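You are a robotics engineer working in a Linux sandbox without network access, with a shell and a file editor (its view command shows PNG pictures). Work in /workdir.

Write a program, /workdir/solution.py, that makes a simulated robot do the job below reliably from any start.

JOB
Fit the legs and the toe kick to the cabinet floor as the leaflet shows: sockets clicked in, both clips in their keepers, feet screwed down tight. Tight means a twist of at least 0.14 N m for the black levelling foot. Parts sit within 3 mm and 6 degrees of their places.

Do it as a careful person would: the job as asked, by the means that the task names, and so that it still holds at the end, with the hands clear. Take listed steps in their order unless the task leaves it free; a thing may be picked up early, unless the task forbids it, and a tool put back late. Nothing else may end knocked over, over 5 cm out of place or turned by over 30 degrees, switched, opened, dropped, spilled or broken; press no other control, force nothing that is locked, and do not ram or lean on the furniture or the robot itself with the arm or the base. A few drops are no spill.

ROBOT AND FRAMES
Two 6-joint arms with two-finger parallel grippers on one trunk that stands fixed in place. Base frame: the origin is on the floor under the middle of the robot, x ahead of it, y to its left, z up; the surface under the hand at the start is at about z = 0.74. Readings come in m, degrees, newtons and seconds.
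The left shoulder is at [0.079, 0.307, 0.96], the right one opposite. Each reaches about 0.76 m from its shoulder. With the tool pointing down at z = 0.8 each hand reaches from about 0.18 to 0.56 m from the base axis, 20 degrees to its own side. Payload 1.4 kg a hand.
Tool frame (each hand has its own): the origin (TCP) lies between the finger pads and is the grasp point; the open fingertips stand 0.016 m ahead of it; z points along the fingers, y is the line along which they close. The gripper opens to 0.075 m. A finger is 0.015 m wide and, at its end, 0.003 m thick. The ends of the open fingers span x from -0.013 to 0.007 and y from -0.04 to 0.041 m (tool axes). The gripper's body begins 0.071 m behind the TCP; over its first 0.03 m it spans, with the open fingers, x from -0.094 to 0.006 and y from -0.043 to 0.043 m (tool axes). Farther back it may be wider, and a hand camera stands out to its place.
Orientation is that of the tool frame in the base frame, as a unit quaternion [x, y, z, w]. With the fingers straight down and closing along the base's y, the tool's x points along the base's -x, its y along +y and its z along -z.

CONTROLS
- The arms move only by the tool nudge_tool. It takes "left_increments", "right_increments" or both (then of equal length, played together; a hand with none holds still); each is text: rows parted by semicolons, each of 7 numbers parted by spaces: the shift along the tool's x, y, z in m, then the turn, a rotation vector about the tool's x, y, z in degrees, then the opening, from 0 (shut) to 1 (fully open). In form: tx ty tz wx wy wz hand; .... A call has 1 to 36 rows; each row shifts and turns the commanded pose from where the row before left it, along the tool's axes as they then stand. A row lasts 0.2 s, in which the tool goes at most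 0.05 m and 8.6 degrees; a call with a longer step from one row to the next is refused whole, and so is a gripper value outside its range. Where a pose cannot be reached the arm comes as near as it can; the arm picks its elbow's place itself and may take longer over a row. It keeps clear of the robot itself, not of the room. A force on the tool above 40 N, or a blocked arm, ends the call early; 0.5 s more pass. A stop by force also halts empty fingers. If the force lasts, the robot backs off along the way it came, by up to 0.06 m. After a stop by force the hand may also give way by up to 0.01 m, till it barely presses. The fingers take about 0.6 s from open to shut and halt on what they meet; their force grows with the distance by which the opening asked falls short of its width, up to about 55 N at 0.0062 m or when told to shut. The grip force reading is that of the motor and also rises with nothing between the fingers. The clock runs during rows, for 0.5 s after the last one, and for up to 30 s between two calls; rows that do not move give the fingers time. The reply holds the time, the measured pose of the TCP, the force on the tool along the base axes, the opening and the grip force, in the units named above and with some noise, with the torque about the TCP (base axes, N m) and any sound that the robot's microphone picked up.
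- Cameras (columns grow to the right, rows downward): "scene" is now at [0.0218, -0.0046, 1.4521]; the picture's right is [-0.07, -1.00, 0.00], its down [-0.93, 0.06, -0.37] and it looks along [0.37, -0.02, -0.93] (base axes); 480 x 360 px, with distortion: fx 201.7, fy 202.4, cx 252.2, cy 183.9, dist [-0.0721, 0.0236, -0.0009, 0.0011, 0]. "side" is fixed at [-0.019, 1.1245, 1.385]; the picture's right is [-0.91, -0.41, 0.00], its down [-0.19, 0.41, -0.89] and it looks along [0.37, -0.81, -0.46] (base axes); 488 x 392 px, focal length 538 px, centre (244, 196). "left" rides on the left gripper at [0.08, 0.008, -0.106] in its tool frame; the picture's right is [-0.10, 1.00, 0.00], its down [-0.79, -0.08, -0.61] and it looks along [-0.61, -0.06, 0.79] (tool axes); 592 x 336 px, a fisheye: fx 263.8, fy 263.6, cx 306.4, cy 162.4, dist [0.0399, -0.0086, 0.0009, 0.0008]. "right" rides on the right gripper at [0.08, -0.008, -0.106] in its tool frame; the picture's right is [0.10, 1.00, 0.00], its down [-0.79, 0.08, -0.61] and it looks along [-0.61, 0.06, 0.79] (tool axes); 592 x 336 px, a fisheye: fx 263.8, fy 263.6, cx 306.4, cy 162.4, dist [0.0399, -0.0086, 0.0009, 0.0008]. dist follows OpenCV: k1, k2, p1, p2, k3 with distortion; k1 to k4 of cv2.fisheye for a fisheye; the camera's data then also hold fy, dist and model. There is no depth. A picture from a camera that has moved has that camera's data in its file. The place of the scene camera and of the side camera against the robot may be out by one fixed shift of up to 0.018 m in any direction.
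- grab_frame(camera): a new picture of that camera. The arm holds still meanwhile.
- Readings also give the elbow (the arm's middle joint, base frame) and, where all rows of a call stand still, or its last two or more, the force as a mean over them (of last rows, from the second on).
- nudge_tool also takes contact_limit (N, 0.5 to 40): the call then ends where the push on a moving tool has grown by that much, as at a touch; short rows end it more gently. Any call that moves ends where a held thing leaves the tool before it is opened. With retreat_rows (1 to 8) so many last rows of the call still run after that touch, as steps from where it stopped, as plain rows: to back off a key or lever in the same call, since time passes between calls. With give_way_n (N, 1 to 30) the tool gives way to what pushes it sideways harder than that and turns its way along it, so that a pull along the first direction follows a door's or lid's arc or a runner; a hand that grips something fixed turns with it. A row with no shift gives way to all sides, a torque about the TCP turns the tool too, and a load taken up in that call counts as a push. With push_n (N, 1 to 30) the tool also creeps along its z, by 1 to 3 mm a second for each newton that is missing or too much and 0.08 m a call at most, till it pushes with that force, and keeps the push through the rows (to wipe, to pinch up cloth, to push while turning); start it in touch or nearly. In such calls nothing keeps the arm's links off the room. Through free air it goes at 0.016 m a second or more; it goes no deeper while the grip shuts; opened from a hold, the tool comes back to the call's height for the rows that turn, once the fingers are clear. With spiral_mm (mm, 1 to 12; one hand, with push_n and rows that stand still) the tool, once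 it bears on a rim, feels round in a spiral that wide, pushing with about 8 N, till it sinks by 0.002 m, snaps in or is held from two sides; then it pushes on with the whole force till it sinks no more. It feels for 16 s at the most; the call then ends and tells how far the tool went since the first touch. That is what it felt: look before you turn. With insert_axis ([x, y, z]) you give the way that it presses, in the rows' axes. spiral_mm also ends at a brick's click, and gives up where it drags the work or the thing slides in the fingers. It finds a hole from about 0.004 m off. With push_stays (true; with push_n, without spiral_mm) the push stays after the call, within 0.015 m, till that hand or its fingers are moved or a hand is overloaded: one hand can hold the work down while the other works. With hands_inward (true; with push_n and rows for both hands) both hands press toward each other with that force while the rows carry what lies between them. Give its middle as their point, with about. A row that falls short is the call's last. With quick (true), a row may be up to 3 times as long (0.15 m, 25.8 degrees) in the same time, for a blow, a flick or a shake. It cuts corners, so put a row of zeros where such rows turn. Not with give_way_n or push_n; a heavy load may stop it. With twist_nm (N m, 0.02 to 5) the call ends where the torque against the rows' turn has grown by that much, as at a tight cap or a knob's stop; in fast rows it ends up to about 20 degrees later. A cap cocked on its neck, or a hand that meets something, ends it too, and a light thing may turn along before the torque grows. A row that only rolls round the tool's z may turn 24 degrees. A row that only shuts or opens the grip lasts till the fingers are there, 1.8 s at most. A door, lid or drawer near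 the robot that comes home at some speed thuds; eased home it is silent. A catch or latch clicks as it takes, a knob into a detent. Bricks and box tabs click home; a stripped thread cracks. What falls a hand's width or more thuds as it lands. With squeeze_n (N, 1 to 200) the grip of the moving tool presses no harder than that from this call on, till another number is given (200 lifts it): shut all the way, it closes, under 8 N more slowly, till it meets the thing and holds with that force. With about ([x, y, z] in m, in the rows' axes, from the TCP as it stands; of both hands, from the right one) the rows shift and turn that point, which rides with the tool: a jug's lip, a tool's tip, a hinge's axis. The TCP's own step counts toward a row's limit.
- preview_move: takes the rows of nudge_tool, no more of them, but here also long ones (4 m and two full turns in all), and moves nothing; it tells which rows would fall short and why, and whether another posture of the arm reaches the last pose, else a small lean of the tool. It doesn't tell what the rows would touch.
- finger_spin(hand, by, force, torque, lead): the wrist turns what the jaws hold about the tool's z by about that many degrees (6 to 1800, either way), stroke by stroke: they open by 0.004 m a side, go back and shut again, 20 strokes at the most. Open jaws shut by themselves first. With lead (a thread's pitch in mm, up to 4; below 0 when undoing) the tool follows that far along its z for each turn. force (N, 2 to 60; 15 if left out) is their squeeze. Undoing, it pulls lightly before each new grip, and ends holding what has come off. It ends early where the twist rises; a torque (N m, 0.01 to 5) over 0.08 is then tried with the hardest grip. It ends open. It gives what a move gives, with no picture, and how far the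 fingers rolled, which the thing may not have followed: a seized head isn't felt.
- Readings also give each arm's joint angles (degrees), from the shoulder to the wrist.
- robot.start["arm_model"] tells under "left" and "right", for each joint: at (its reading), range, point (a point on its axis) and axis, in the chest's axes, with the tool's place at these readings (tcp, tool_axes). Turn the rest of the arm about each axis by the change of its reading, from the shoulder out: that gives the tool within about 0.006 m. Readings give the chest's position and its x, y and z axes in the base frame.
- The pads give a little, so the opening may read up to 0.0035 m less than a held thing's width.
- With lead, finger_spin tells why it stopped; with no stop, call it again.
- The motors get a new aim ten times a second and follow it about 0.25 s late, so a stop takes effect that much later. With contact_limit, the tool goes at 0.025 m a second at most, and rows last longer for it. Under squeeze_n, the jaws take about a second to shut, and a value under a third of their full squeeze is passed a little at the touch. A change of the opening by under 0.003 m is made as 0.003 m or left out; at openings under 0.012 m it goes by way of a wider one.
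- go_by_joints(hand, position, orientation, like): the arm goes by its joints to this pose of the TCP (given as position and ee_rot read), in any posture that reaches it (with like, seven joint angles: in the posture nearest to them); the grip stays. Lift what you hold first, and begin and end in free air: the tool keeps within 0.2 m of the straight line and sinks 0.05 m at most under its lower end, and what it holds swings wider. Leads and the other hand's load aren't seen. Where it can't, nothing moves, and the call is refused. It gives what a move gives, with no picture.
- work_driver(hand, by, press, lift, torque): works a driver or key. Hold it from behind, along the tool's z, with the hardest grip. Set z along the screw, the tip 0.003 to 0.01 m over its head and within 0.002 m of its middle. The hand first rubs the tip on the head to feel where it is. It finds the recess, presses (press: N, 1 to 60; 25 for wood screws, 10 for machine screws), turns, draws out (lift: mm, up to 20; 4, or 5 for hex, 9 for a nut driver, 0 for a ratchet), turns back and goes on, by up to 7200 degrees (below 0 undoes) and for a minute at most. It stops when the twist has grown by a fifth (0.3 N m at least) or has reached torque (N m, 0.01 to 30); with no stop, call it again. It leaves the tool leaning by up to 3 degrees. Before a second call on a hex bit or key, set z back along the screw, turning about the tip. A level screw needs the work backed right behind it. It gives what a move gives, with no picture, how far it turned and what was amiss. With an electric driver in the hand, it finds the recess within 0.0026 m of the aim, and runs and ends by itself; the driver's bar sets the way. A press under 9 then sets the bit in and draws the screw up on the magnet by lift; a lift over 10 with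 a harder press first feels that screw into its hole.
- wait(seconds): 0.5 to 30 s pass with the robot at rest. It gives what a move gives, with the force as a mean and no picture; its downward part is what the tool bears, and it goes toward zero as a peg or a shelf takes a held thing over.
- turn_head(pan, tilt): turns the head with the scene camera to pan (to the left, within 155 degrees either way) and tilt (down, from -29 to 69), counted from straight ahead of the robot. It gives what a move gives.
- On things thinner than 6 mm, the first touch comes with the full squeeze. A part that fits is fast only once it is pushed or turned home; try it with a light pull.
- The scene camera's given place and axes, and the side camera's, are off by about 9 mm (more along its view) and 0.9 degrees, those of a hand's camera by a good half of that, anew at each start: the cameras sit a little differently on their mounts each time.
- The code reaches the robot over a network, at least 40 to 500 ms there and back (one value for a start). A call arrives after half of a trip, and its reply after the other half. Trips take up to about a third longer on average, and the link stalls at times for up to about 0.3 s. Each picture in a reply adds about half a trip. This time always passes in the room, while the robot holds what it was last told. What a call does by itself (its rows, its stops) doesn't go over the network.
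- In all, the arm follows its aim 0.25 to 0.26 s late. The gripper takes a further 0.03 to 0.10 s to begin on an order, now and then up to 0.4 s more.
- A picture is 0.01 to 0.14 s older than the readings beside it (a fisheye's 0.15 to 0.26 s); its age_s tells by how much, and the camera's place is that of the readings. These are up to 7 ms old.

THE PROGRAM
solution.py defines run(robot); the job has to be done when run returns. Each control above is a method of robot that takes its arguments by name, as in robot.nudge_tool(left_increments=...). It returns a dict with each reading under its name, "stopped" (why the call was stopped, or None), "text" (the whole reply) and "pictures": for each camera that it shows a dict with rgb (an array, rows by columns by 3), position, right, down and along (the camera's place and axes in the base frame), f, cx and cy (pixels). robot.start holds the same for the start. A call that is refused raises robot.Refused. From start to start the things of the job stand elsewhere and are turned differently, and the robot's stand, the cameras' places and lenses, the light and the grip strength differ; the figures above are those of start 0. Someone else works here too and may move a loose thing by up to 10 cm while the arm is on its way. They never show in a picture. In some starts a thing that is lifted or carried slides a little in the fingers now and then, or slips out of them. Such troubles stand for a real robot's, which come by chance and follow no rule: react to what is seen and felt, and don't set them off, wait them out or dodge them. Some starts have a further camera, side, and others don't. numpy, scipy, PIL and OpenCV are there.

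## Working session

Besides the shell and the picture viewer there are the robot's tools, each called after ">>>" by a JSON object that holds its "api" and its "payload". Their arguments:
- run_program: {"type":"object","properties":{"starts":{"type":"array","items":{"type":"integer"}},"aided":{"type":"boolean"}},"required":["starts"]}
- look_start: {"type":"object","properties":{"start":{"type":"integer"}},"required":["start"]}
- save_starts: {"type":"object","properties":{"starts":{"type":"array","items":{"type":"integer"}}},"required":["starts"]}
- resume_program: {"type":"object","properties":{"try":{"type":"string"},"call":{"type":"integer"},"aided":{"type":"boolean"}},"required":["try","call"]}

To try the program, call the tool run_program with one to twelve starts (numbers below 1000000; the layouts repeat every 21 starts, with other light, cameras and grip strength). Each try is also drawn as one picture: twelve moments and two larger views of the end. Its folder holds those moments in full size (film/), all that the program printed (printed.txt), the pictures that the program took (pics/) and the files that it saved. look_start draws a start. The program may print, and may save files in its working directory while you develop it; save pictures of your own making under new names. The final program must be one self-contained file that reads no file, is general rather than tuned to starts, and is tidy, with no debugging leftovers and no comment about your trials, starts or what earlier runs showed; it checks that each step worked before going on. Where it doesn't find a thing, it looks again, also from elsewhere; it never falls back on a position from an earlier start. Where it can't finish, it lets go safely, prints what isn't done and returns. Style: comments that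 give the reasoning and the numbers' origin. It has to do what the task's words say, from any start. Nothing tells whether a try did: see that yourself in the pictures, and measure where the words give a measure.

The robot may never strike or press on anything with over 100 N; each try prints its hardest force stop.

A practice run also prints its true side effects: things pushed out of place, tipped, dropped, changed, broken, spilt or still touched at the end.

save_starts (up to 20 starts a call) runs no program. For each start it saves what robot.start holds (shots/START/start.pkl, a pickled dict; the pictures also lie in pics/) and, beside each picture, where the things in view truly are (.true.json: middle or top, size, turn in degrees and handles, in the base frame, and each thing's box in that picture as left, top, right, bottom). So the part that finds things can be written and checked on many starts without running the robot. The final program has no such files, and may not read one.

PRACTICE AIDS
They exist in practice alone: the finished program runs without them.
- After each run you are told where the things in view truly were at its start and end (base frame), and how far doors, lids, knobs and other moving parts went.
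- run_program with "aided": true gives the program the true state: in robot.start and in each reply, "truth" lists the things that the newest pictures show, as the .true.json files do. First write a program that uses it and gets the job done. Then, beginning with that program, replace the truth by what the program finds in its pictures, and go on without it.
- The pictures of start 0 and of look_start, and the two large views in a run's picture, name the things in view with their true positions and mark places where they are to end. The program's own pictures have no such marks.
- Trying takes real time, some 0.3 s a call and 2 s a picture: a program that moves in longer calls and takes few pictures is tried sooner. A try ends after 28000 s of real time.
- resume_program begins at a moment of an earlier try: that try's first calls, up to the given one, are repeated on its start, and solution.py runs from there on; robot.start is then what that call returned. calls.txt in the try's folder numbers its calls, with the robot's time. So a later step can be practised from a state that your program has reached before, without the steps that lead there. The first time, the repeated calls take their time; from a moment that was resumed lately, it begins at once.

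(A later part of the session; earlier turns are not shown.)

>>> {"api": "run_program", "payload": {"starts": [242,243,244,245,246,247,248,249]}}

```text
start 242: the program ran to its end; ended at 2182 s after 1051 calls; force stops 0; side effects: none; picture: runs/080_start242/film.png
truly, at the start (base frame, m): cabinet floor panel middle [0.418, 0.02, 0.749], turned -91.0 degrees; grey cabinet leg middle [0.684, 0.317, 0.779], turned 95.0 degrees; grey cabinet leg middle [0.266, 0.292, 0.779], turned -11.0 degrees; grey cabinet leg middle [0.459, -0.325, 0.779], turned 124.0 degrees; grey cabinet leg middle [0.59, -0.11, 0.779], turned -173.0 degrees; blue toe kick clip middle [0.495, 0.297, 0.75], turned -88.0 degrees; blue toe kick clip middle [0.618, -0.453, 0.75], turned -19.0 degrees; brown toe kick board middle [0.237, 0.033, 0.782], turned 95.0 degrees; black leg socket middle [0.3, -0.235, 0.759], turned -90.0 degrees; black levelling foot middle [0.313, 0.536, 0.755], turned -102.0 degrees; black leg socket middle [0.217, -0.215, 0.756], turned -108.0 degrees; black levelling foot middle [0.408, 0.515, 0.755], turned 155.0 degrees; black leg socket middle [0.629, -0.307, 0.756], turned -134.0 degrees; black levelling foot middle [0.593, 0.25, 0.755], turned -179.0 degrees; black leg socket middle [0.37, -0.487, 0.756], turned -57.0 degrees; black levelling foot middle [0.621, 0.445, 0.755], turned 97.0 degrees
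truly, at the end (base frame, m): cabinet floor panel middle [0.418, 0.02, 0.749], turned -91.0 degrees; grey cabinet leg middle [0.371, -0.109, 0.803], turned 88.0 degrees; grey cabinet leg middle [0.501, 0.149, 0.803], turned -1.0 degrees; grey cabinet leg middle [0.496, -0.111, 0.803], turned -180.0 degrees; grey cabinet leg middle [0.376, 0.151, 0.803], turned -91.0 degrees; blue toe kick clip middle [0.364, 0.151, 0.79], turned -90.0 degrees; blue toe kick clip middle [0.361, -0.109, 0.79], turned -91.0 degrees; brown toe kick board middle [0.324, 0.021, 0.8], turned -91.0 degrees; black leg socket middle [0.5, 0.149, 0.764], turned -91.0 degrees; black levelling foot middle [0.501, 0.149, 0.843], turned -73.0 degrees; black leg socket middle [0.371, -0.109, 0.764], turned -91.0 degrees; black levelling foot middle [0.376, 0.151, 0.843], turned 94.0 degrees; black leg socket middle [0.375, 0.151, 0.764], turned -91.0 degrees; black levelling foot middle [0.496, -0.111, 0.843], turned -44.0 degrees; black leg socket middle [0.496, -0.111, 0.764], turned -91.0 degrees; black levelling foot middle [0.371, -0.109, 0.843], turned 35.0 degrees

start 243: the program ran to its end; ended at 2054 s after 878 calls; force stops 0; side effects: none; picture: runs/080_start243/film.png
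truly, at the start (base frame, m): cabinet floor panel middle [0.452, -0.064, 0.749], turned 89.0 degrees; grey cabinet leg middle [0.659, 0.19, 0.779], turned 58.0 degrees; grey cabinet leg middle [0.64, 0.266, 0.779], turned 106.0 degrees; grey cabinet leg middle [0.381, -0.443, 0.779], turned -179.0 degrees; grey cabinet leg middle [0.496, -0.445, 0.779], turned 159.0 degrees; blue toe kick clip middle [0.366, 0.201, 0.75], turned -98.0 degrees; blue toe kick clip middle [0.294, -0.498, 0.75], turned -109.0 degrees; brown toe kick board middle [0.256, -0.012, 0.782], turned -96.0 degrees; black leg socket middle [0.243, -0.257, 0.756], turned -161.0 degrees; black levelling foot middle [0.506, 0.213, 0.755], turned 32.0 degrees; black leg socket middle [0.416, -0.541, 0.756], turned -30.0 degrees; black levelling foot middle [0.237, 0.225, 0.755], turned 71.0 degrees; black leg socket middle [0.571, -0.546, 0.756], turned 0.0 degrees; black levelling foot middle [0.309, 0.438, 0.755], turned 121.0 degrees; black leg socket middle [0.635, -0.364, 0.756], turned 127.0 degrees; black levelling foot middle [0.508, 0.42, 0.755], turned 126.0 degrees
truly, at the end (base frame, m): cabinet floor panel middle [0.452, -0.064, 0.749], turned 89.0 degrees; grey cabinet leg middle [0.37, -0.192, 0.803], turned -1.0 degrees; grey cabinet leg middle [0.499, 0.066, 0.803], turned 91.0 degrees; grey cabinet leg middle [0.495, -0.194, 0.803], turned 179.0 degrees; grey cabinet leg middle [0.374, 0.067, 0.803], turned 179.0 degrees; blue toe kick clip middle [0.509, 0.066, 0.79], turned 89.0 degrees; blue toe kick clip middle [0.506, -0.194, 0.79], turned 91.0 degrees; brown toe kick board middle [0.545, -0.064, 0.8], turned 89.0 degrees; black leg socket middle [0.499, 0.066, 0.764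], turned -91.0 degrees; black levelling foot middle [0.499, 0.066, 0.843], turned 3.0 degrees; black leg socket middle [0.495, -0.194, 0.764], turned 89.0 degrees; black levelling foot middle [0.495, -0.194, 0.843], turned -22.0 degrees; black leg socket middle [0.374, 0.068, 0.764], turned 89.0 degrees; black levelling foot middle [0.374, 0.067, 0.843], turned 61.0 degrees; black leg socket middle [0.37, -0.192, 0.764], turned 89.0 degrees; black levelling foot middle [0.37, -0.192, 0.843], turned 50.0 degrees

start 244: the program ran to its end; ended at 2638 s after 1396 calls; force stops 0; side effects: none; picture: runs/080_start244/film.png
truly, at the start (base frame, m): cabinet floor panel middle [0.519, 0.038, 0.749], turned -92.0 degrees; grey cabinet leg middle [0.701, 0.109, 0.779], turned -44.0 degrees; grey cabinet leg middle [0.455, 0.277, 0.779], turned 101.0 degrees; grey cabinet leg middle [0.302, -0.113, 0.779], turned 120.0 degrees; grey cabinet leg middle [0.478, -0.425, 0.779], turned -69.0 degrees; blue toe kick clip middle [0.532, 0.324, 0.75], turned -22.0 degrees; blue toe kick clip middle [0.569, -0.458, 0.75], turned -22.0 degrees; brown toe kick board middle [0.308, 0.133, 0.782], turned -94.0 degrees; black leg socket middle [0.382, -0.353, 0.756], turned -138.0 degrees; black levelling foot middle [0.407, 0.514, 0.755], turned -73.0 degrees; black leg socket middle [0.502, -0.345, 0.756], turned -33.0 degrees; black levelling foot middle [0.514, 0.49, 0.755], turned 76.0 degrees; black leg socket middle [0.694, -0.119, 0.756], turned -67.0 degrees; black levelling foot middle [0.378, 0.281, 0.755], turned 176.0 degrees; black leg socket middle [0.763, -0.252, 0.756], turned -4.0 degrees; black levelling foot middle [0.679, 0.341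, 0.755], turned -70.0 degrees
truly, at the end (base frame, m): cabinet floor panel middle [0.519, 0.038, 0.749], turned -92.0 degrees; grey cabinet leg middle [0.47, -0.09, 0.803], turned -92.0 degrees; grey cabinet leg middle [0.477, 0.169, 0.803], turned 89.0 degrees; grey cabinet leg middle [0.602, 0.166, 0.803], turned 178.0 degrees; grey cabinet leg middle [0.595, -0.094, 0.803], turned -3.0 degrees; blue toe kick clip middle [0.466, 0.17, 0.79], turned -92.0 degrees; blue toe kick clip middle [0.459, -0.09, 0.79], turned -91.0 degrees; brown toe kick board middle [0.425, 0.04, 0.8], turned -91.0 degrees; black leg socket middle [0.595, -0.094, 0.764], turned -92.0 degrees; black levelling foot middle [0.477, 0.169, 0.843], turned -149.0 degrees; black leg socket middle [0.602, 0.166, 0.764], turned -92.0 degrees; black levelling foot middle [0.602, 0.166, 0.843], turned -2.0 degrees; black leg socket middle [0.477, 0.169, 0.764], turned 88.0 degrees; black levelling foot middle [0.595, -0.094, 0.843], turned -37.0 degrees; black leg socket middle [0.47, -0.09, 0.764], turned -91.0 degrees; black levelling foot middle [0.47, -0.09, 0.843], turned -149.0 degrees

start 245: the program ran to its end; ended at 2544 s after 1280 calls; force stops 0; side effects: none; picture: runs/080_start245/film.png
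truly, at the start (base frame, m): cabinet floor panel middle [0.525, 0.102, 0.749], turned 85.0 degrees; grey cabinet leg middle [0.599, 0.424, 0.779], turned -3.0 degrees; grey cabinet leg middle [0.626, 0.346, 0.779], turned -67.0 degrees; grey cabinet leg middle [0.312, -0.148, 0.779], turned 110.0 degrees; grey cabinet leg middle [0.49, -0.349, 0.779], turned 51.0 degrees; blue toe kick clip middle [0.804, 0.373, 0.75], turned 98.0 degrees; blue toe kick clip middle [0.697, -0.261, 0.75], turned 129.0 degrees; brown toe kick board middle [0.319, 0.113, 0.782], turned -84.0 degrees; black leg socket middle [0.406, -0.33, 0.756], turned -36.0 degrees; black levelling foot middle [0.387, 0.352, 0.755], turned 163.0 degrees; black leg socket middle [0.781, -0.167, 0.756], turned -1.0 degrees; black levelling foot middle [0.557, 0.572, 0.755], turned 68.0 degrees; black leg socket middle [0.556, -0.393, 0.756], turned 94.0 degrees; black levelling foot middle [0.532, 0.367, 0.755], turned -141.0 degrees; black leg socket middle [0.595, -0.258, 0.758], turned 94.0 degrees; black levelling foot middle [0.406, 0.578, 0.755], turned 65.0 degrees
truly, at the end (base frame, m): cabinet floor panel middle [0.494, 0.104, 0.749], turned 84.0 degrees; grey cabinet leg middle [0.426, 0.24, 0.803], turned -6.0 degrees; grey cabinet leg middle [0.401, -0.018, 0.803], turned -96.0 degrees; grey cabinet leg middle [0.551, 0.228, 0.803], turned 175.0 degrees; grey cabinet leg middle [0.526, -0.03, 0.803], turned 84.0 degrees; blue toe kick clip middle [0.536, -0.031, 0.79], turned 85.0 degrees; blue toe kick clip middle [0.561, 0.227, 0.79], turned 84.0 degrees; brown toe kick board middle [0.585, 0.095, 0.8], turned 84.0 degrees; black leg socket middle [0.526, -0.03, 0.764], turned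 -96.0 degrees; black levelling foot middle [0.426, 0.24, 0.843], turned 82.0 degrees; black leg socket middle [0.402, -0.018, 0.764], turned 84.0 degrees; black levelling foot middle [0.401, -0.018, 0.843], turned -12.0 degrees; black leg socket middle [0.427, 0.241, 0.764], turned 84.0 degrees; black levelling foot middle [0.526, -0.03, 0.843], turned -179.0 degrees; black leg socket middle [0.551, 0.229, 0.764], turned 85.0 degrees; black levelling foot middle [0.551, 0.228, 0.843], turned 28.0 degrees
Setback: there is no way to put the clip aside.
Setback: the left arm was stopped on its way: out of reach.

start 246: the program ran to its end; ended at 2102 s after 1026 calls; force stops 0; side effects: none; picture: runs/080_start246/film.png
truly, at the start (base frame, m): cabinet floor panel middle [0.458, 0.022, 0.749], turned -94.0 degrees; grey cabinet leg middle [0.528, 0.327, 0.779], turned -11.0 degrees; grey cabinet leg middle [0.258, 0.303, 0.779], turned 81.0 degrees; grey cabinet leg middle [0.63, -0.233, 0.779], turned 66.0 degrees; grey cabinet leg middle [0.262, -0.215, 0.779], turned 78.0 degrees; blue toe kick clip middle [0.449, 0.527, 0.75], turned -50.0 degrees; blue toe kick clip middle [0.569, -0.35, 0.75], turned 166.0 degrees; brown toe kick board middle [0.269, 0.045, 0.782], turned -98.0 degrees; black leg socket middle [0.437, -0.349, 0.756], turned 36.0 degrees; black levelling foot middle [0.344, 0.514, 0.755], turned -122.0 degrees; black leg socket middle [0.277, -0.344, 0.756], turned -84.0 degrees; black levelling foot middle [0.419, 0.295, 0.755], turned 76.0 degrees; black leg socket middle [0.641, -0.024, 0.756], turned 77.0 degrees; black levelling foot middle [0.678, 0.304, 0.755], turned 118.0 degrees; black leg socket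 middle [0.659, -0.354, 0.756], turned -126.0 degrees; black levelling foot middle [0.642, 0.205, 0.755], turned 100.0 degrees
truly, at the end (base frame, m): cabinet floor panel middle [0.458, 0.022, 0.749], turned -94.0 degrees; grey cabinet leg middle [0.547, 0.146, 0.803], turned -4.0 degrees; grey cabinet leg middle [0.422, 0.155, 0.803], turned 86.0 degrees; grey cabinet leg middle [0.404, -0.104, 0.803], turned 86.0 degrees; grey cabinet leg middle [0.529, -0.113, 0.803], turned 86.0 degrees; blue toe kick clip middle [0.412, 0.156, 0.79], turned -95.0 degrees; blue toe kick clip middle [0.394, -0.103, 0.79], turned -96.0 degrees; brown toe kick board middle [0.365, 0.03, 0.8], turned -94.0 degrees; black leg socket middle [0.547, 0.146, 0.764], turned 86.0 degrees; black levelling foot middle [0.529, -0.113, 0.843], turned 59.0 degrees; black leg socket middle [0.529, -0.113, 0.764], turned -94.0 degrees; black levelling foot middle [0.547, 0.146, 0.843], turned 42.0 degrees; black leg socket middle [0.404, -0.104, 0.764], turned -94.0 degrees; black levelling foot middle [0.404, -0.104, 0.843], turned -108.0 degrees; black leg socket middle [0.423, 0.155, 0.764], turned 86.0 degrees; black levelling foot middle [0.422, 0.155, 0.843], turned 96.0 degrees
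Setback: the socket slipped out of the fingers.
Setback: the foot slipped out of the fingers.

start 247: the program ran to its end; ended at 2508 s after 1139 calls; force stops 0; side effects: none; picture: runs/080_start247/film.png
truly, at the start (base frame, m): cabinet floor panel middle [0.462, -0.073, 0.749], turned -85.0 degrees; grey cabinet leg middle [0.366, 0.399, 0.779], turned 158.0 degrees; grey cabinet leg middle [0.306, 0.393, 0.779], turned -170.0 degrees; grey cabinet leg middle [0.265, -0.397, 0.779], turned -120.0 degrees; grey cabinet leg middle [0.341, -0.466, 0.779], turned -137.0 degrees; blue toe kick clip middle [0.651, 0.279, 0.75], turned -124.0 degrees; blue toe kick clip middle [0.442, -0.477, 0.75], turned -47.0 degrees; brown toe kick board middle [0.275, 0.079, 0.782], turned -84.0 degrees; black leg socket middle [0.342, -0.395, 0.756], turned -178.0 degrees; black levelling foot middle [0.454, 0.456, 0.755], turned -144.0 degrees; black leg socket middle [0.263, -0.242, 0.756], turned -74.0 degrees; black levelling foot middle [0.357, 0.256, 0.755], turned 10.0 degrees; black leg socket middle [0.559, -0.526, 0.756], turned 69.0 degrees; black levelling foot middle [0.564, 0.228, 0.755], turned 79.0 degrees; black leg socket middle [0.739, -0.431, 0.756], turned 51.0 degrees; black levelling foot middle [0.655, 0.373, 0.755], turned -60.0 degrees
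truly, at the end (base frame, m): cabinet floor panel middle [0.462, -0.073, 0.749], turned -86.0 degrees; grey cabinet leg middle [0.407, 0.053, 0.803], turned 96.0 degrees; grey cabinet leg middle [0.532, 0.063, 0.803], turned -175.0 degrees; grey cabinet leg middle [0.427, -0.206, 0.803], turned -86.0 degrees; grey cabinet leg middle [0.551, -0.197, 0.803], turned -85.0 degrees; blue toe kick clip middle [0.396, 0.052, 0.79], turned -87.0 degrees; blue toe kick clip middle [0.415, -0.207, 0.79], turned -87.0 degrees; brown toe kick board middle [0.367, -0.08, 0.8], turned -86.0 degrees; black leg socket middle [0.551, -0.197, 0.764], turned -86.0 degrees; black levelling foot middle [0.532, 0.063, 0.843], turned 162.0 degrees; black leg socket middle [0.532, 0.062, 0.764], turned -86.0 degrees; black levelling foot middle [0.551, -0.197, 0.843], turned 76.0 degrees; black leg socket middle [0.426, -0.206, 0.764], turned 94.0 degrees; black levelling foot middle [0.427, -0.206, 0.843], turned -37.0 degrees; black leg socket middle [0.407, 0.053, 0.764], turned 94.0 degrees; black levelling foot middle [0.407, 0.053, 0.843], turned -115.0 degrees
Setback: there is no way to put the socket aside.

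start 248: the program ran to its end; ended at 2690 s after 1097 calls; force stops 0; side effects: none; picture: runs/080_start248/film.png
truly, at the start (base frame, m): cabinet floor panel middle [0.41, 0.09, 0.749], turned -90.0 degrees; grey cabinet leg middle [0.236, 0.587, 0.779], turned 38.0 degrees; grey cabinet leg middle [0.572, 0.215, 0.779], turned -115.0 degrees; grey cabinet leg middle [0.414, -0.376, 0.779], turned 52.0 degrees; grey cabinet leg middle [0.502, -0.37, 0.779], turned 119.0 degrees; blue toe kick clip middle [0.501, 0.351, 0.75], turned 89.0 degrees; blue toe kick clip middle [0.672, -0.252, 0.75], turned -11.0 degrees; brown toe kick board middle [0.244, 0.056, 0.782], turned 93.0 degrees; black leg socket middle [0.325, -0.396, 0.756], turned 66.0 degrees; black levelling foot middle [0.321, 0.572, 0.755], turned 126.0 degrees; black leg socket middle [0.218, -0.211, 0.756], turned 46.0 degrees; black levelling foot middle [0.399, 0.352, 0.755], turned 126.0 degrees; black leg socket middle [0.573, -0.064, 0.756], turned -94.0 degrees; black levelling foot middle [0.681, 0.36, 0.755], turned -6.0 degrees; black leg socket middle [0.549, -0.26, 0.756], turned 57.0 degrees; black levelling foot middle [0.602, 0.408, 0.755], turned 64.0 degrees
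truly, at the end (base frame, m): cabinet floor panel middle [0.41, 0.09, 0.749], turned -90.0 degrees; grey cabinet leg middle [0.49, 0.22, 0.803], turned 1.0 degrees; grey cabinet leg middle [0.365, 0.22, 0.803], turned 180.0 degrees; grey cabinet leg middle [0.49, -0.04, 0.803], turned 89.0 degrees; grey cabinet leg middle [0.365, -0.04, 0.803], turned 178.0 degrees; blue toe kick clip middle [0.354, -0.04, 0.79], turned -89.0 degrees; blue toe kick clip middle [0.354, 0.22, 0.79], turned -90.0 degrees; brown toe kick board middle [0.316, 0.09, 0.8], turned -90.0 degrees; black leg socket middle [0.49, -0.04, 0.764], turned 90.0 degrees; black levelling foot middle [0.365, -0.04, 0.843], turned 46.0 degrees; black leg socket middle [0.365, -0.04, 0.764], turned 90.0 degrees; black levelling foot middle [0.49, 0.22, 0.843], turned 142.0 degrees; black leg socket middle [0.49, 0.22, 0.764], turned 90.0 degrees; black levelling foot middle [0.365, 0.22, 0.843], turned -112.0 degrees; black leg socket middle [0.365, 0.22, 0.764], turned -90.0 degrees; black levelling foot middle [0.49, -0.04, 0.843], turned 2.0 degrees
Setback: the fingers closed to 0.000 m on the socket.
Setback: the foot slipped out of the fingers.

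start 249: the program ran to its end; ended at 2397 s after 1028 calls; force stops 0; side effects: none; picture: runs/080_start249/film.png
truly, at the start (base frame, m): cabinet floor panel middle [0.41, 0.04, 0.749], turned -90.0 degrees; grey cabinet leg middle [0.196, 0.421, 0.779], turned -167.0 degrees; grey cabinet leg middle [0.674, 0.411, 0.779], turned -47.0 degrees; grey cabinet leg middle [0.365, -0.298, 0.779], turned 169.0 degrees; grey cabinet leg middle [0.24, -0.173, 0.779], turned -56.0 degrees; blue toe kick clip middle [0.456, 0.356, 0.75], turned 139.0 degrees; blue toe kick clip middle [0.709, -0.275, 0.75], turned -18.0 degrees; brown toe kick board middle [0.188, 0.118, 0.782], turned -88.0 degrees; black leg socket middle [0.211, -0.245, 0.756], turned -21.0 degrees; black levelling foot middle [0.562, 0.518, 0.755], turned -169.0 degrees; black leg socket middle [0.592, -0.073, 0.756], turned -82.0 degrees; black levelling foot middle [0.269, 0.299, 0.755], turned -104.0 degrees; black leg socket middle [0.259, -0.419, 0.756], turned -39.0 degrees; black levelling foot middle [0.225, 0.505, 0.755], turned 146.0 degrees; black leg socket middle [0.534, -0.448, 0.756], turned -52.0 degrees; black levelling foot middle [0.629, 0.288, 0.755], turned -67.0 degrees
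truly, at the end (base frame, m): cabinet floor panel middle [0.41, 0.04, 0.749], turned -90.0 degrees; grey cabinet leg middle [0.365, -0.09, 0.803], turned 180.0 degrees; grey cabinet leg middle [0.365, 0.17, 0.803], turned -90.0 degrees; grey cabinet leg middle [0.49, -0.09, 0.803], turned -180.0 degrees; grey cabinet leg middle [0.49, 0.17, 0.803], turned 0.0 degrees; blue toe kick clip middle [0.354, -0.09, 0.79], turned -89.0 degrees; blue toe kick clip middle [0.354, 0.17, 0.79], turned -89.0 degrees; brown toe kick board middle [0.316, 0.039, 0.8], turned -90.0 degrees; black leg socket middle [0.49, 0.17, 0.764], turned 90.0 degrees; black levelling foot middle [0.49, -0.09, 0.843], turned 132.0 degrees; black leg socket middle [0.365, -0.09, 0.764], turned -90.0 degrees; black levelling foot middle [0.365, -0.09, 0.843], turned -90.0 degrees; black leg socket middle [0.365, 0.17, 0.764], turned 90.0 degrees; black levelling foot middle [0.49, 0.17, 0.843], turned -19.0 degrees; black leg socket middle [0.49, -0.09, 0.764], turned -90.0 degrees; black levelling foot middle [0.365, 0.17, 0.843], turned -83.0 degrees
Setback: the clip's tongue does not go into its keeper.
```

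View /workdir/runs/080_start245/film.png

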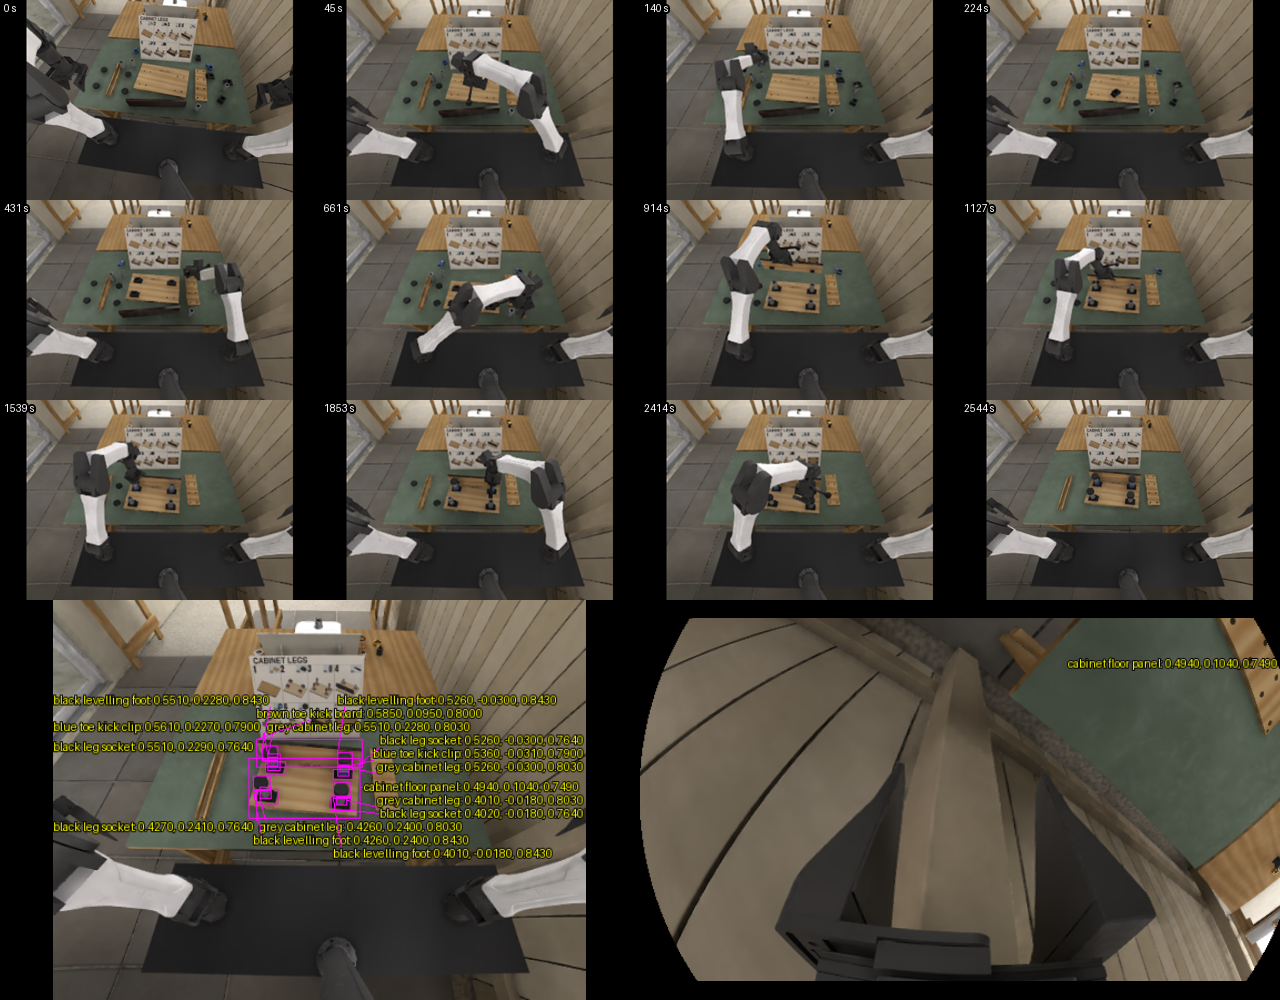

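>>> {"api": "run_program", "payload": {"starts": [250,251,252,253,254,211,255,256]}}

```text
start 250: the program ran to its end; ended at 884 s after 466 calls; force stops 0; side effects: none; picture: runs/081_start250/film.png
truly, at the start (base frame, m): cabinet floor panel middle [0.414, -0.046, 0.749], turned -90.0 degrees; grey cabinet leg middle [0.442, 0.24, 0.779], turned -31.0 degrees; grey cabinet leg middle [0.655, 0.257, 0.779], turned 145.0 degrees; grey cabinet leg middle [0.408, -0.43, 0.779], turned -70.0 degrees; grey cabinet leg middle [0.3, -0.491, 0.779], turned -155.0 degrees; blue toe kick clip middle [0.578, 0.042, 0.75], turned -10.0 degrees; blue toe kick clip middle [0.518, -0.528, 0.75], turned 68.0 degrees; brown toe kick board middle [0.23, 0.058, 0.782], turned -91.0 degrees; black leg socket middle [0.253, -0.406, 0.756], turned 101.0 degrees; black levelling foot middle [0.193, 0.315, 0.755], turned 105.0 degrees; black leg socket middle [0.209, -0.204, 0.756], turned -45.0 degrees; black levelling foot middle [0.516, 0.222, 0.755], turned -78.0 degrees; black leg socket middle [0.624, -0.374, 0.756], turned 52.0 degrees; black levelling foot middle [0.606, 0.389, 0.755], turned -119.0 degrees; black leg socket middle [0.497, -0.411, 0.756], turned 141.0 degrees; black levelling foot middle [0.386, 0.41, 0.755], turned -64.0 degrees
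truly, at the end (base frame, m): cabinet floor panel middle [0.414, -0.046, 0.749], turned -90.0 degrees; grey cabinet leg middle [0.493, 0.084, 0.803], turned 1.0 degrees; grey cabinet leg middle [0.369, -0.177, 0.803], turned 90.0 degrees; grey cabinet leg middle [0.368, 0.084, 0.803], turned 90.0 degrees; grey cabinet leg middle [0.494, -0.176, 0.803], turned -90.0 degrees; blue toe kick clip middle [0.358, -0.178, 0.79], turned -89.0 degrees; blue toe kick clip middle [0.469, -0.07, 0.768], turned 44.0 degrees; brown toe kick board middle [0.32, -0.047, 0.8], turned -90.0 degrees; black leg socket middle [0.494, -0.176, 0.764], turned 90.0 degrees; black levelling foot middle [0.193, 0.315, 0.755], turned 105.0 degrees; black leg socket middle [0.368, 0.083, 0.764], turned 90.0 degrees; black levelling foot middle [0.516, 0.222, 0.755], turned -78.0 degrees; black leg socket middle [0.493, 0.084, 0.764], turned 90.0 degrees; black levelling foot middle [0.606, 0.389, 0.755], turned -119.0 degrees; black leg socket middle [0.369, -0.177, 0.764], turned 90.0 degrees; black levelling foot middle [0.386, 0.41, 0.755], turned -64.0 degrees
Setback: the leg slipped out of the fingers.
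Setback: no clip can be taken.
Setback: no clip can be taken.
Setback: no clip can be taken.
Setback: no clip can be taken.
Setback: no clip can be taken.
Setback: no clip can be taken.
Setback: no clip can be taken.
Setback: no clip can be taken.
Setback: no clip can be taken.
Setback: no clip can be taken.
Setback: no clip can be taken.
Not done: the clip at [-0.13  -0.045] m from the panel's middle.
Not done: the foot at [0.13 0.08] m from the panel's middle.
Not done: the foot at [-0.13  0.08] m from the panel's middle.
Not done: the foot at [ 0.13  -0.045] m from the panel's middle.
Not done: the foot at [-0.13  -0.045] m from the panel's middle.

start 251: the program ran to its end; ended at 2580 s after 1121 calls; force stops 0; side effects: none; picture: runs/081_start251/film.png
truly, at the start (base frame, m): cabinet floor panel middle [0.541, -0.022, 0.749], turned 92.0 degrees; grey cabinet leg middle [0.608, 0.3, 0.779], turned 86.0 degrees; grey cabinet leg middle [0.38, 0.072, 0.779], turned 17.0 degrees; grey cabinet leg middle [0.283, -0.195, 0.779], turned -81.0 degrees; grey cabinet leg middle [0.464, -0.384, 0.779], turned -31.0 degrees; blue toe kick clip middle [0.437, 0.237, 0.75], turned 117.0 degrees; blue toe kick clip middle [0.278, -0.354, 0.75], turned -67.0 degrees; brown toe kick board middle [0.302, 0.067, 0.782], turned -88.0 degrees; black leg socket middle [0.254, -0.442, 0.756], turned -70.0 degrees; black levelling foot middle [0.475, 0.441, 0.755], turned -5.0 degrees; black leg socket middle [0.594, -0.373, 0.756], turned -48.0 degrees; black levelling foot middle [0.348, 0.443, 0.755], turned 112.0 degrees; black leg socket middle [0.374, -0.209, 0.758], turned 96.0 degrees; black levelling foot middle [0.271, 0.308, 0.755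], turned 103.0 degrees; black leg socket middle [0.521, -0.475, 0.756], turned 30.0 degrees; black levelling foot middle [0.615, 0.441, 0.755], turned 114.0 degrees
truly, at the end (base frame, m): cabinet floor panel middle [0.522, -0.023, 0.749], turned 93.0 degrees; grey cabinet leg middle [0.435, 0.102, 0.803], turned 93.0 degrees; grey cabinet leg middle [0.56, 0.109, 0.803], turned 3.0 degrees; grey cabinet leg middle [0.449, -0.157, 0.803], turned 3.0 degrees; grey cabinet leg middle [0.574, -0.15, 0.803], turned 3.0 degrees; blue toe kick clip middle [0.57, 0.11, 0.79], turned 93.0 degrees; blue toe kick clip middle [0.584, -0.15, 0.79], turned 93.0 degrees; brown toe kick board middle [0.614, -0.018, 0.8], turned 93.0 degrees; black leg socket middle [0.435, 0.102, 0.764], turned -87.0 degrees; black levelling foot middle [0.449, -0.157, 0.843], turned -107.0 degrees; black leg socket middle [0.56, 0.109, 0.764], turned -87.0 degrees; black levelling foot middle [0.56, 0.109, 0.843], turned 40.0 degrees; black leg socket middle [0.449, -0.157, 0.764], turned 93.0 degrees; black levelling foot middle [0.435, 0.102, 0.843], turned 44.0 degrees; black leg socket middle [0.574, -0.151, 0.764], turned 93.0 degrees; black levelling foot middle [0.574, -0.15, 0.843], turned 42.0 degrees

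start 252: the program ran to its end; ended at 2568 s after 1290 calls; force stops 0; side effects: none; picture: runs/081_start252/film.png
truly, at the start (base frame, m): cabinet floor panel middle [0.513, -0.071, 0.749], turned -95.0 degrees; grey cabinet leg middle [0.465, 0.269, 0.779], turned -39.0 degrees; grey cabinet leg middle [0.299, 0.234, 0.779], turned -51.0 degrees; grey cabinet leg middle [0.421, -0.478, 0.779], turned -125.0 degrees; grey cabinet leg middle [0.5, -0.436, 0.779], turned -87.0 degrees; blue toe kick clip middle [0.622, 0.221, 0.75], turned 58.0 degrees; blue toe kick clip middle [0.68, -0.411, 0.75], turned 116.0 degrees; brown toe kick board middle [0.307, -0.008, 0.782], turned -93.0 degrees; black leg socket middle [0.352, -0.387, 0.756], turned -14.0 degrees; black levelling foot middle [0.396, 0.426, 0.755], turned -164.0 degrees; black leg socket middle [0.48, -0.335, 0.759], turned -90.0 degrees; black levelling foot middle [0.53, 0.19, 0.755], turned 26.0 degrees; black leg socket middle [0.52, -0.519, 0.756], turned -37.0 degrees; black levelling foot middle [0.507, 0.416, 0.755], turned 15.0 degrees; black leg socket middle [0.785, -0.345, 0.756], turned 161.0 degrees; black levelling foot middle [0.698, 0.061, 0.755], turned 177.0 degrees
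truly, at the end (base frame, m): cabinet floor panel middle [0.513, -0.071, 0.749], turned -95.0 degrees; grey cabinet leg middle [0.603, 0.052, 0.803], turned -4.0 degrees; grey cabinet leg middle [0.478, 0.062, 0.803], turned -7.0 degrees; grey cabinet leg middle [0.582, -0.207, 0.803], turned -95.0 degrees; grey cabinet leg middle [0.457, -0.197, 0.803], turned -96.0 degrees; blue toe kick clip middle [0.467, 0.063, 0.79], turned -94.0 degrees; blue toe kick clip middle [0.446, -0.196, 0.79], turned -94.0 degrees; brown toe kick board middle [0.419, -0.065, 0.8], turned -95.0 degrees; black leg socket middle [0.603, 0.052, 0.764], turned 85.0 degrees; black levelling foot middle [0.478, 0.062, 0.843], turned 114.0 degrees; black leg socket middle [0.582, -0.207, 0.764], turned -95.0 degrees; black levelling foot middle [0.603, 0.052, 0.843], turned -8.0 degrees; black leg socket middle [0.478, 0.062, 0.764], turned -95.0 degrees; black levelling foot middle [0.457, -0.197, 0.843], turned -6.0 degrees; black leg socket middle [0.457, -0.197, 0.764], turned -95.0 degrees; black levelling foot middle [0.582, -0.207, 0.843], turned -8.0 degrees

start 253: the program ran to its end; ended at 3045 s after 1365 calls; force stops 2, the hardest at 44 N; side effects: none; picture: runs/081_start253/film.png
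truly, at the start (base frame, m): cabinet floor panel middle [0.448, 0.055, 0.749], turned -86.0 degrees; grey cabinet leg middle [0.625, 0.315, 0.779], turned 93.0 degrees; grey cabinet leg middle [0.684, 0.356, 0.779], turned -36.0 degrees; grey cabinet leg middle [0.249, -0.212, 0.779], turned 28.0 degrees; grey cabinet leg middle [0.732, -0.266, 0.779], turned -26.0 degrees; blue toe kick clip middle [0.666, 0.449, 0.75], turned 136.0 degrees; blue toe kick clip middle [0.479, -0.377, 0.75], turned 39.0 degrees; brown toe kick board middle [0.255, 0.093, 0.782], turned -90.0 degrees; black leg socket middle [0.343, -0.361, 0.756], turned 103.0 degrees; black levelling foot middle [0.536, 0.352, 0.755], turned -11.0 degrees; black leg socket middle [0.536, -0.304, 0.756], turned 176.0 degrees; black levelling foot middle [0.364, 0.329, 0.755], turned 173.0 degrees; black leg socket middle [0.629, -0.11, 0.756], turned -97.0 degrees; black levelling foot middle [0.639, 0.06, 0.755], turned 21.0 degrees; black leg socket middle [0.663, -0.225, 0.756], turned 75.0 degrees; black levelling foot middle [0.417, 0.456, 0.757], turned -26.0 degrees
truly, at the end (base frame, m): cabinet floor panel middle [0.448, 0.055, 0.749], turned -86.0 degrees; grey cabinet leg middle [0.243, 0.175, 0.795], turned 149.0 degrees; grey cabinet leg middle [0.412, -0.078, 0.803], turned -86.0 degrees; grey cabinet leg middle [0.536, -0.069, 0.803], turned 93.0 degrees; grey cabinet leg middle [0.395, 0.181, 0.803], turned 94.0 degrees; blue toe kick clip middle [0.384, 0.181, 0.79], turned -86.0 degrees; blue toe kick clip middle [0.401, -0.079, 0.79], turned -86.0 degrees; brown toe kick board middle [0.358, 0.048, 0.799], turned -86.0 degrees; black leg socket middle [0.519, 0.19, 0.764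], turned 94.0 degrees; black levelling foot middle [0.243, 0.175, 0.755], turned -19.0 degrees; black leg socket middle [0.536, -0.069, 0.764], turned -86.0 degrees; black levelling foot middle [0.536, -0.069, 0.843], turned 42.0 degrees; black leg socket middle [0.411, -0.078, 0.764], turned -86.0 degrees; black levelling foot middle [0.517, 0.191, 0.781], turned -6.0 degrees; black leg socket middle [0.394, 0.182, 0.764], turned 94.0 degrees; black levelling foot middle [0.605, 0.194, 0.755], turned -49.0 degrees
Setback: the fingers do not get down to the leg.
Setback: the foot does not come tight.
Setback: the foot is not in its place.
Setback: the foot is not in its place.
Setback: the foot is not in its place.
Setback: the left hand has met something.
Setback: the left hand has met something.
Setback: the leg is not there.
Setback: the right hand has met something.
Setback: the left hand has met something.
Setback: the foot is not in the fingers as it should be.
Setback: the fingers closed to 0.030 m on the foot.
Not done: the foot at [-0.13  0.08] m from the panel's middle.
Not done: the foot at [ 0.13  -0.045] m from the panel's middle.
Not done: the foot at [-0.13  -0.045] m from the panel's middle.

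start 254: the program ran to its end; ended at 2181 s after 1029 calls; force stops 0; side effects: none; picture: runs/081_start254/film.png
truly, at the start (base frame, m): cabinet floor panel middle [0.414, 0.094, 0.749], turned 90.0 degrees; grey cabinet leg middle [0.682, 0.429, 0.779], turned -175.0 degrees; grey cabinet leg middle [0.472, 0.36, 0.779], turned -69.0 degrees; grey cabinet leg middle [0.424, -0.32, 0.779], turned 102.0 degrees; grey cabinet leg middle [0.488, -0.42, 0.779], turned 33.0 degrees; blue toe kick clip middle [0.587, 0.375, 0.75], turned 59.0 degrees; blue toe kick clip middle [0.653, -0.342, 0.75], turned 116.0 degrees; brown toe kick board middle [0.217, 0.145, 0.782], turned -80.0 degrees; black leg socket middle [0.321, -0.304, 0.756], turned -179.0 degrees; black levelling foot middle [0.334, 0.355, 0.755], turned -46.0 degrees; black leg socket middle [0.227, -0.268, 0.756], turned 96.0 degrees; black levelling foot middle [0.419, 0.575, 0.755], turned -105.0 degrees; black leg socket middle [0.208, -0.102, 0.756], turned 68.0 degrees; black levelling foot middle [0.247, 0.508, 0.757], turned -140.0 degrees; black leg socket middle [0.584, -0.051, 0.756], turned -82.0 degrees; black levelling foot middle [0.372, 0.467, 0.76], turned -162.0 degrees
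truly, at the end (base frame, m): cabinet floor panel middle [0.414, 0.094, 0.749], turned 90.0 degrees; grey cabinet leg middle [0.334, 0.224, 0.803], turned 89.0 degrees; grey cabinet leg middle [0.459, 0.223, 0.803], turned -89.0 degrees; grey cabinet leg middle [0.459, -0.036, 0.803], turned 90.0 degrees; grey cabinet leg middle [0.334, -0.036, 0.803], turned 90.0 degrees; blue toe kick clip middle [0.47, -0.037, 0.79], turned 90.0 degrees; blue toe kick clip middle [0.47, 0.224, 0.79], turned 91.0 degrees; brown toe kick board middle [0.509, 0.094, 0.8], turned 90.0 degrees; black leg socket middle [0.459, -0.036, 0.764], turned -90.0 degrees; black levelling foot middle [0.334, -0.036, 0.843], turned -47.0 degrees; black leg socket middle [0.334, -0.036, 0.764], turned 90.0 degrees; black levelling foot middle [0.334, 0.224, 0.843], turned 149.0 degrees; black leg socket middle [0.459, 0.224, 0.764], turned 90.0 degrees; black levelling foot middle [0.459, -0.036, 0.843], turned 115.0 degrees; black leg socket middle [0.334, 0.224, 0.764], turned -90.0 degrees; black levelling foot middle [0.459, 0.223, 0.843], turned -162.0 degrees
Setback: as the socket sits in the fingers, it cannot be fitted.
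Setback: the clip's tongue does not go into its keeper.

start 211: the program ran to its end; ended at 2343 s after 1186 calls; force stops 0; side effects: none; picture: runs/081_start211/film.png
truly, at the start (base frame, m): cabinet floor panel middle [0.448, 0.055, 0.749], turned -86.0 degrees; grey cabinet leg middle [0.625, 0.315, 0.779], turned 93.0 degrees; grey cabinet leg middle [0.684, 0.356, 0.779], turned -36.0 degrees; grey cabinet leg middle [0.249, -0.212, 0.779], turned 28.0 degrees; grey cabinet leg middle [0.732, -0.266, 0.779], turned -26.0 degrees; blue toe kick clip middle [0.666, 0.449, 0.75], turned 136.0 degrees; blue toe kick clip middle [0.479, -0.377, 0.75], turned 39.0 degrees; brown toe kick board middle [0.255, 0.093, 0.782], turned -90.0 degrees; black leg socket middle [0.343, -0.361, 0.756], turned 103.0 degrees; black levelling foot middle [0.536, 0.352, 0.755], turned -11.0 degrees; black leg socket middle [0.536, -0.304, 0.756], turned 176.0 degrees; black levelling foot middle [0.364, 0.329, 0.755], turned 173.0 degrees; black leg socket middle [0.629, -0.11, 0.756], turned -97.0 degrees; black levelling foot middle [0.639, 0.06, 0.755], turned 21.0 degrees; black leg socket middle [0.663, -0.225, 0.756], turned 75.0 degrees; black levelling foot middle [0.417, 0.456, 0.757], turned -26.0 degrees
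truly, at the end (base frame, m): cabinet floor panel middle [0.448, 0.055, 0.749], turned -86.0 degrees; grey cabinet leg middle [0.519, 0.19, 0.803], turned 94.0 degrees; grey cabinet leg middle [0.411, -0.078, 0.803], turned -86.0 degrees; grey cabinet leg middle [0.536, -0.07, 0.803], turned 94.0 degrees; grey cabinet leg middle [0.394, 0.182, 0.803], turned 92.0 degrees; blue toe kick clip middle [0.383, 0.181, 0.79], turned -86.0 degrees; blue toe kick clip middle [0.401, -0.079, 0.79], turned -86.0 degrees; brown toe kick board middle [0.354, 0.048, 0.8], turned -86.0 degrees; black leg socket middle [0.519, 0.19, 0.764], turned 94.0 degrees; black levelling foot middle [0.519, 0.19, 0.843], turned -114.0 degrees; black leg socket middle [0.536, -0.07, 0.764], turned -86.0 degrees; black levelling foot middle [0.536, -0.07, 0.843], turned 42.0 degrees; black leg socket middle [0.411, -0.078, 0.764], turned -86.0 degrees; black levelling foot middle [0.394, 0.182, 0.843], turned -83.0 degrees; black leg socket middle [0.394, 0.182, 0.764], turned 94.0 degrees; black levelling foot middle [0.411, -0.078, 0.843], turned -158.0 degrees

start 255: the program ran to its end; ended at 2418 s after 1086 calls; force stops 0; side effects: none; picture: runs/081_start255/film.png
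truly, at the start (base frame, m): cabinet floor panel middle [0.46, 0.04, 0.749], turned -90.0 degrees; grey cabinet leg middle [0.554, 0.307, 0.779], turned 77.0 degrees; grey cabinet leg middle [0.638, 0.191, 0.779], turned -94.0 degrees; grey cabinet leg middle [0.382, -0.33, 0.779], turned -45.0 degrees; grey cabinet leg middle [0.525, -0.431, 0.779], turned 146.0 degrees; blue toe kick clip middle [0.649, 0.358, 0.75], turned -92.0 degrees; blue toe kick clip middle [0.502, -0.347, 0.75], turned 95.0 degrees; brown toe kick board middle [0.256, 0.048, 0.782], turned 82.0 degrees; black leg socket middle [0.288, -0.215, 0.756], turned 146.0 degrees; black levelling foot middle [0.269, 0.315, 0.755], turned 24.0 degrees; black leg socket middle [0.716, -0.294, 0.756], turned 66.0 degrees; black levelling foot middle [0.437, 0.541, 0.755], turned 172.0 degrees; black leg socket middle [0.51, -0.235, 0.759], turned -90.0 degrees; black levelling foot middle [0.62, 0.5, 0.755], turned 180.0 degrees; black leg socket middle [0.59, -0.235, 0.759], turned -90.0 degrees; black levelling foot middle [0.375, 0.312, 0.755], turned -97.0 degrees
truly, at the end (base frame, m): cabinet floor panel middle [0.46, 0.04, 0.749], turned -90.0 degrees; grey cabinet leg middle [0.54, 0.17, 0.803], turned 90.0 degrees; grey cabinet leg middle [0.415, -0.09, 0.803], turned 180.0 degrees; grey cabinet leg middle [0.54, -0.09, 0.803], turned 0.0 degrees; grey cabinet leg middle [0.415, 0.17, 0.803], turned -180.0 degrees; blue toe kick clip middle [0.404, 0.17, 0.79], turned -90.0 degrees; blue toe kick clip middle [0.404, -0.09, 0.79], turned -90.0 degrees; brown toe kick board middle [0.366, 0.039, 0.8], turned -90.0 degrees; black leg socket middle [0.415, -0.09, 0.764], turned 90.0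 degrees; black levelling foot middle [0.415, 0.17, 0.843], turned 54.0 degrees; black leg socket middle [0.415, 0.17, 0.764], turned -90.0 degrees; black levelling foot middle [0.54, 0.17, 0.843], turned 112.0 degrees; black leg socket middle [0.54, -0.09, 0.764], turned -90.0 degrees; black levelling foot middle [0.415, -0.09, 0.843], turned 105.0 degrees; black leg socket middle [0.54, 0.17, 0.764], turned -90.0 degrees; black levelling foot middle [0.54, -0.09, 0.843], turned 146.0 degrees

start 256: the program ran to its end; ended at 2610 s after 1194 calls; force stops 0; side effects: none; picture: runs/081_start256/film.png
truly, at the start (base frame, m): cabinet floor panel middle [0.47, -0.078, 0.749], turned -92.0 degrees; grey cabinet leg middle [0.342, 0.158, 0.779], turned 172.0 degrees; grey cabinet leg middle [0.414, 0.426, 0.779], turned -68.0 degrees; grey cabinet leg middle [0.285, -0.37, 0.779], turned -99.0 degrees; grey cabinet leg middle [0.736, -0.221, 0.779], turned -172.0 degrees; blue toe kick clip middle [0.622, 0.169, 0.75], turned -58.0 degrees; blue toe kick clip middle [0.506, -0.489, 0.75], turned -89.0 degrees; brown toe kick board middle [0.264, 0.043, 0.782], turned 81.0 degrees; black leg socket middle [0.384, -0.51, 0.756], turned -84.0 degrees; black levelling foot middle [0.388, 0.363, 0.755], turned -83.0 degrees; black leg socket middle [0.51, -0.564, 0.756], turned 163.0 degrees; black levelling foot middle [0.471, 0.208, 0.755], turned -146.0 degrees; black leg socket middle [0.274, -0.209, 0.756], turned 54.0 degrees; black levelling foot middle [0.58, 0.429, 0.755], turned 70.0 degrees; black leg socket middle [0.6, -0.388, 0.756], turned -165.0 degrees; black levelling foot middle [0.379, 0.216, 0.755], turned 177.0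 degrees
truly, at the end (base frame, m): cabinet floor panel middle [0.47, -0.078, 0.749], turned -92.0 degrees; grey cabinet leg middle [0.429, 0.053, 0.803], turned 178.0 degrees; grey cabinet leg middle [0.554, 0.05, 0.803], turned -91.0 degrees; grey cabinet leg middle [0.545, -0.211, 0.803], turned -94.0 degrees; grey cabinet leg middle [0.42, -0.206, 0.803], turned 178.0 degrees; blue toe kick clip middle [0.409, -0.206, 0.79], turned -91.0 degrees; blue toe kick clip middle [0.418, 0.053, 0.79], turned -89.0 degrees; brown toe kick board middle [0.376, -0.077, 0.8], turned -92.0 degrees; black leg socket middle [0.554, 0.049, 0.764], turned -92.0 degrees; black levelling foot middle [0.429, 0.053, 0.843], turned -40.0 degrees; black leg socket middle [0.429, 0.054, 0.764], turned -92.0 degrees; black levelling foot middle [0.554, 0.05, 0.843], turned -163.0 degrees; black leg socket middle [0.545, -0.211, 0.764], turned 88.0 degrees; black levelling foot middle [0.42, -0.206, 0.843], turned 142.0 degrees; black leg socket middle [0.42, -0.206, 0.764], turned -92.0 degrees; black levelling foot middle [0.545, -0.211, 0.843], turned 158.0 degrees
```

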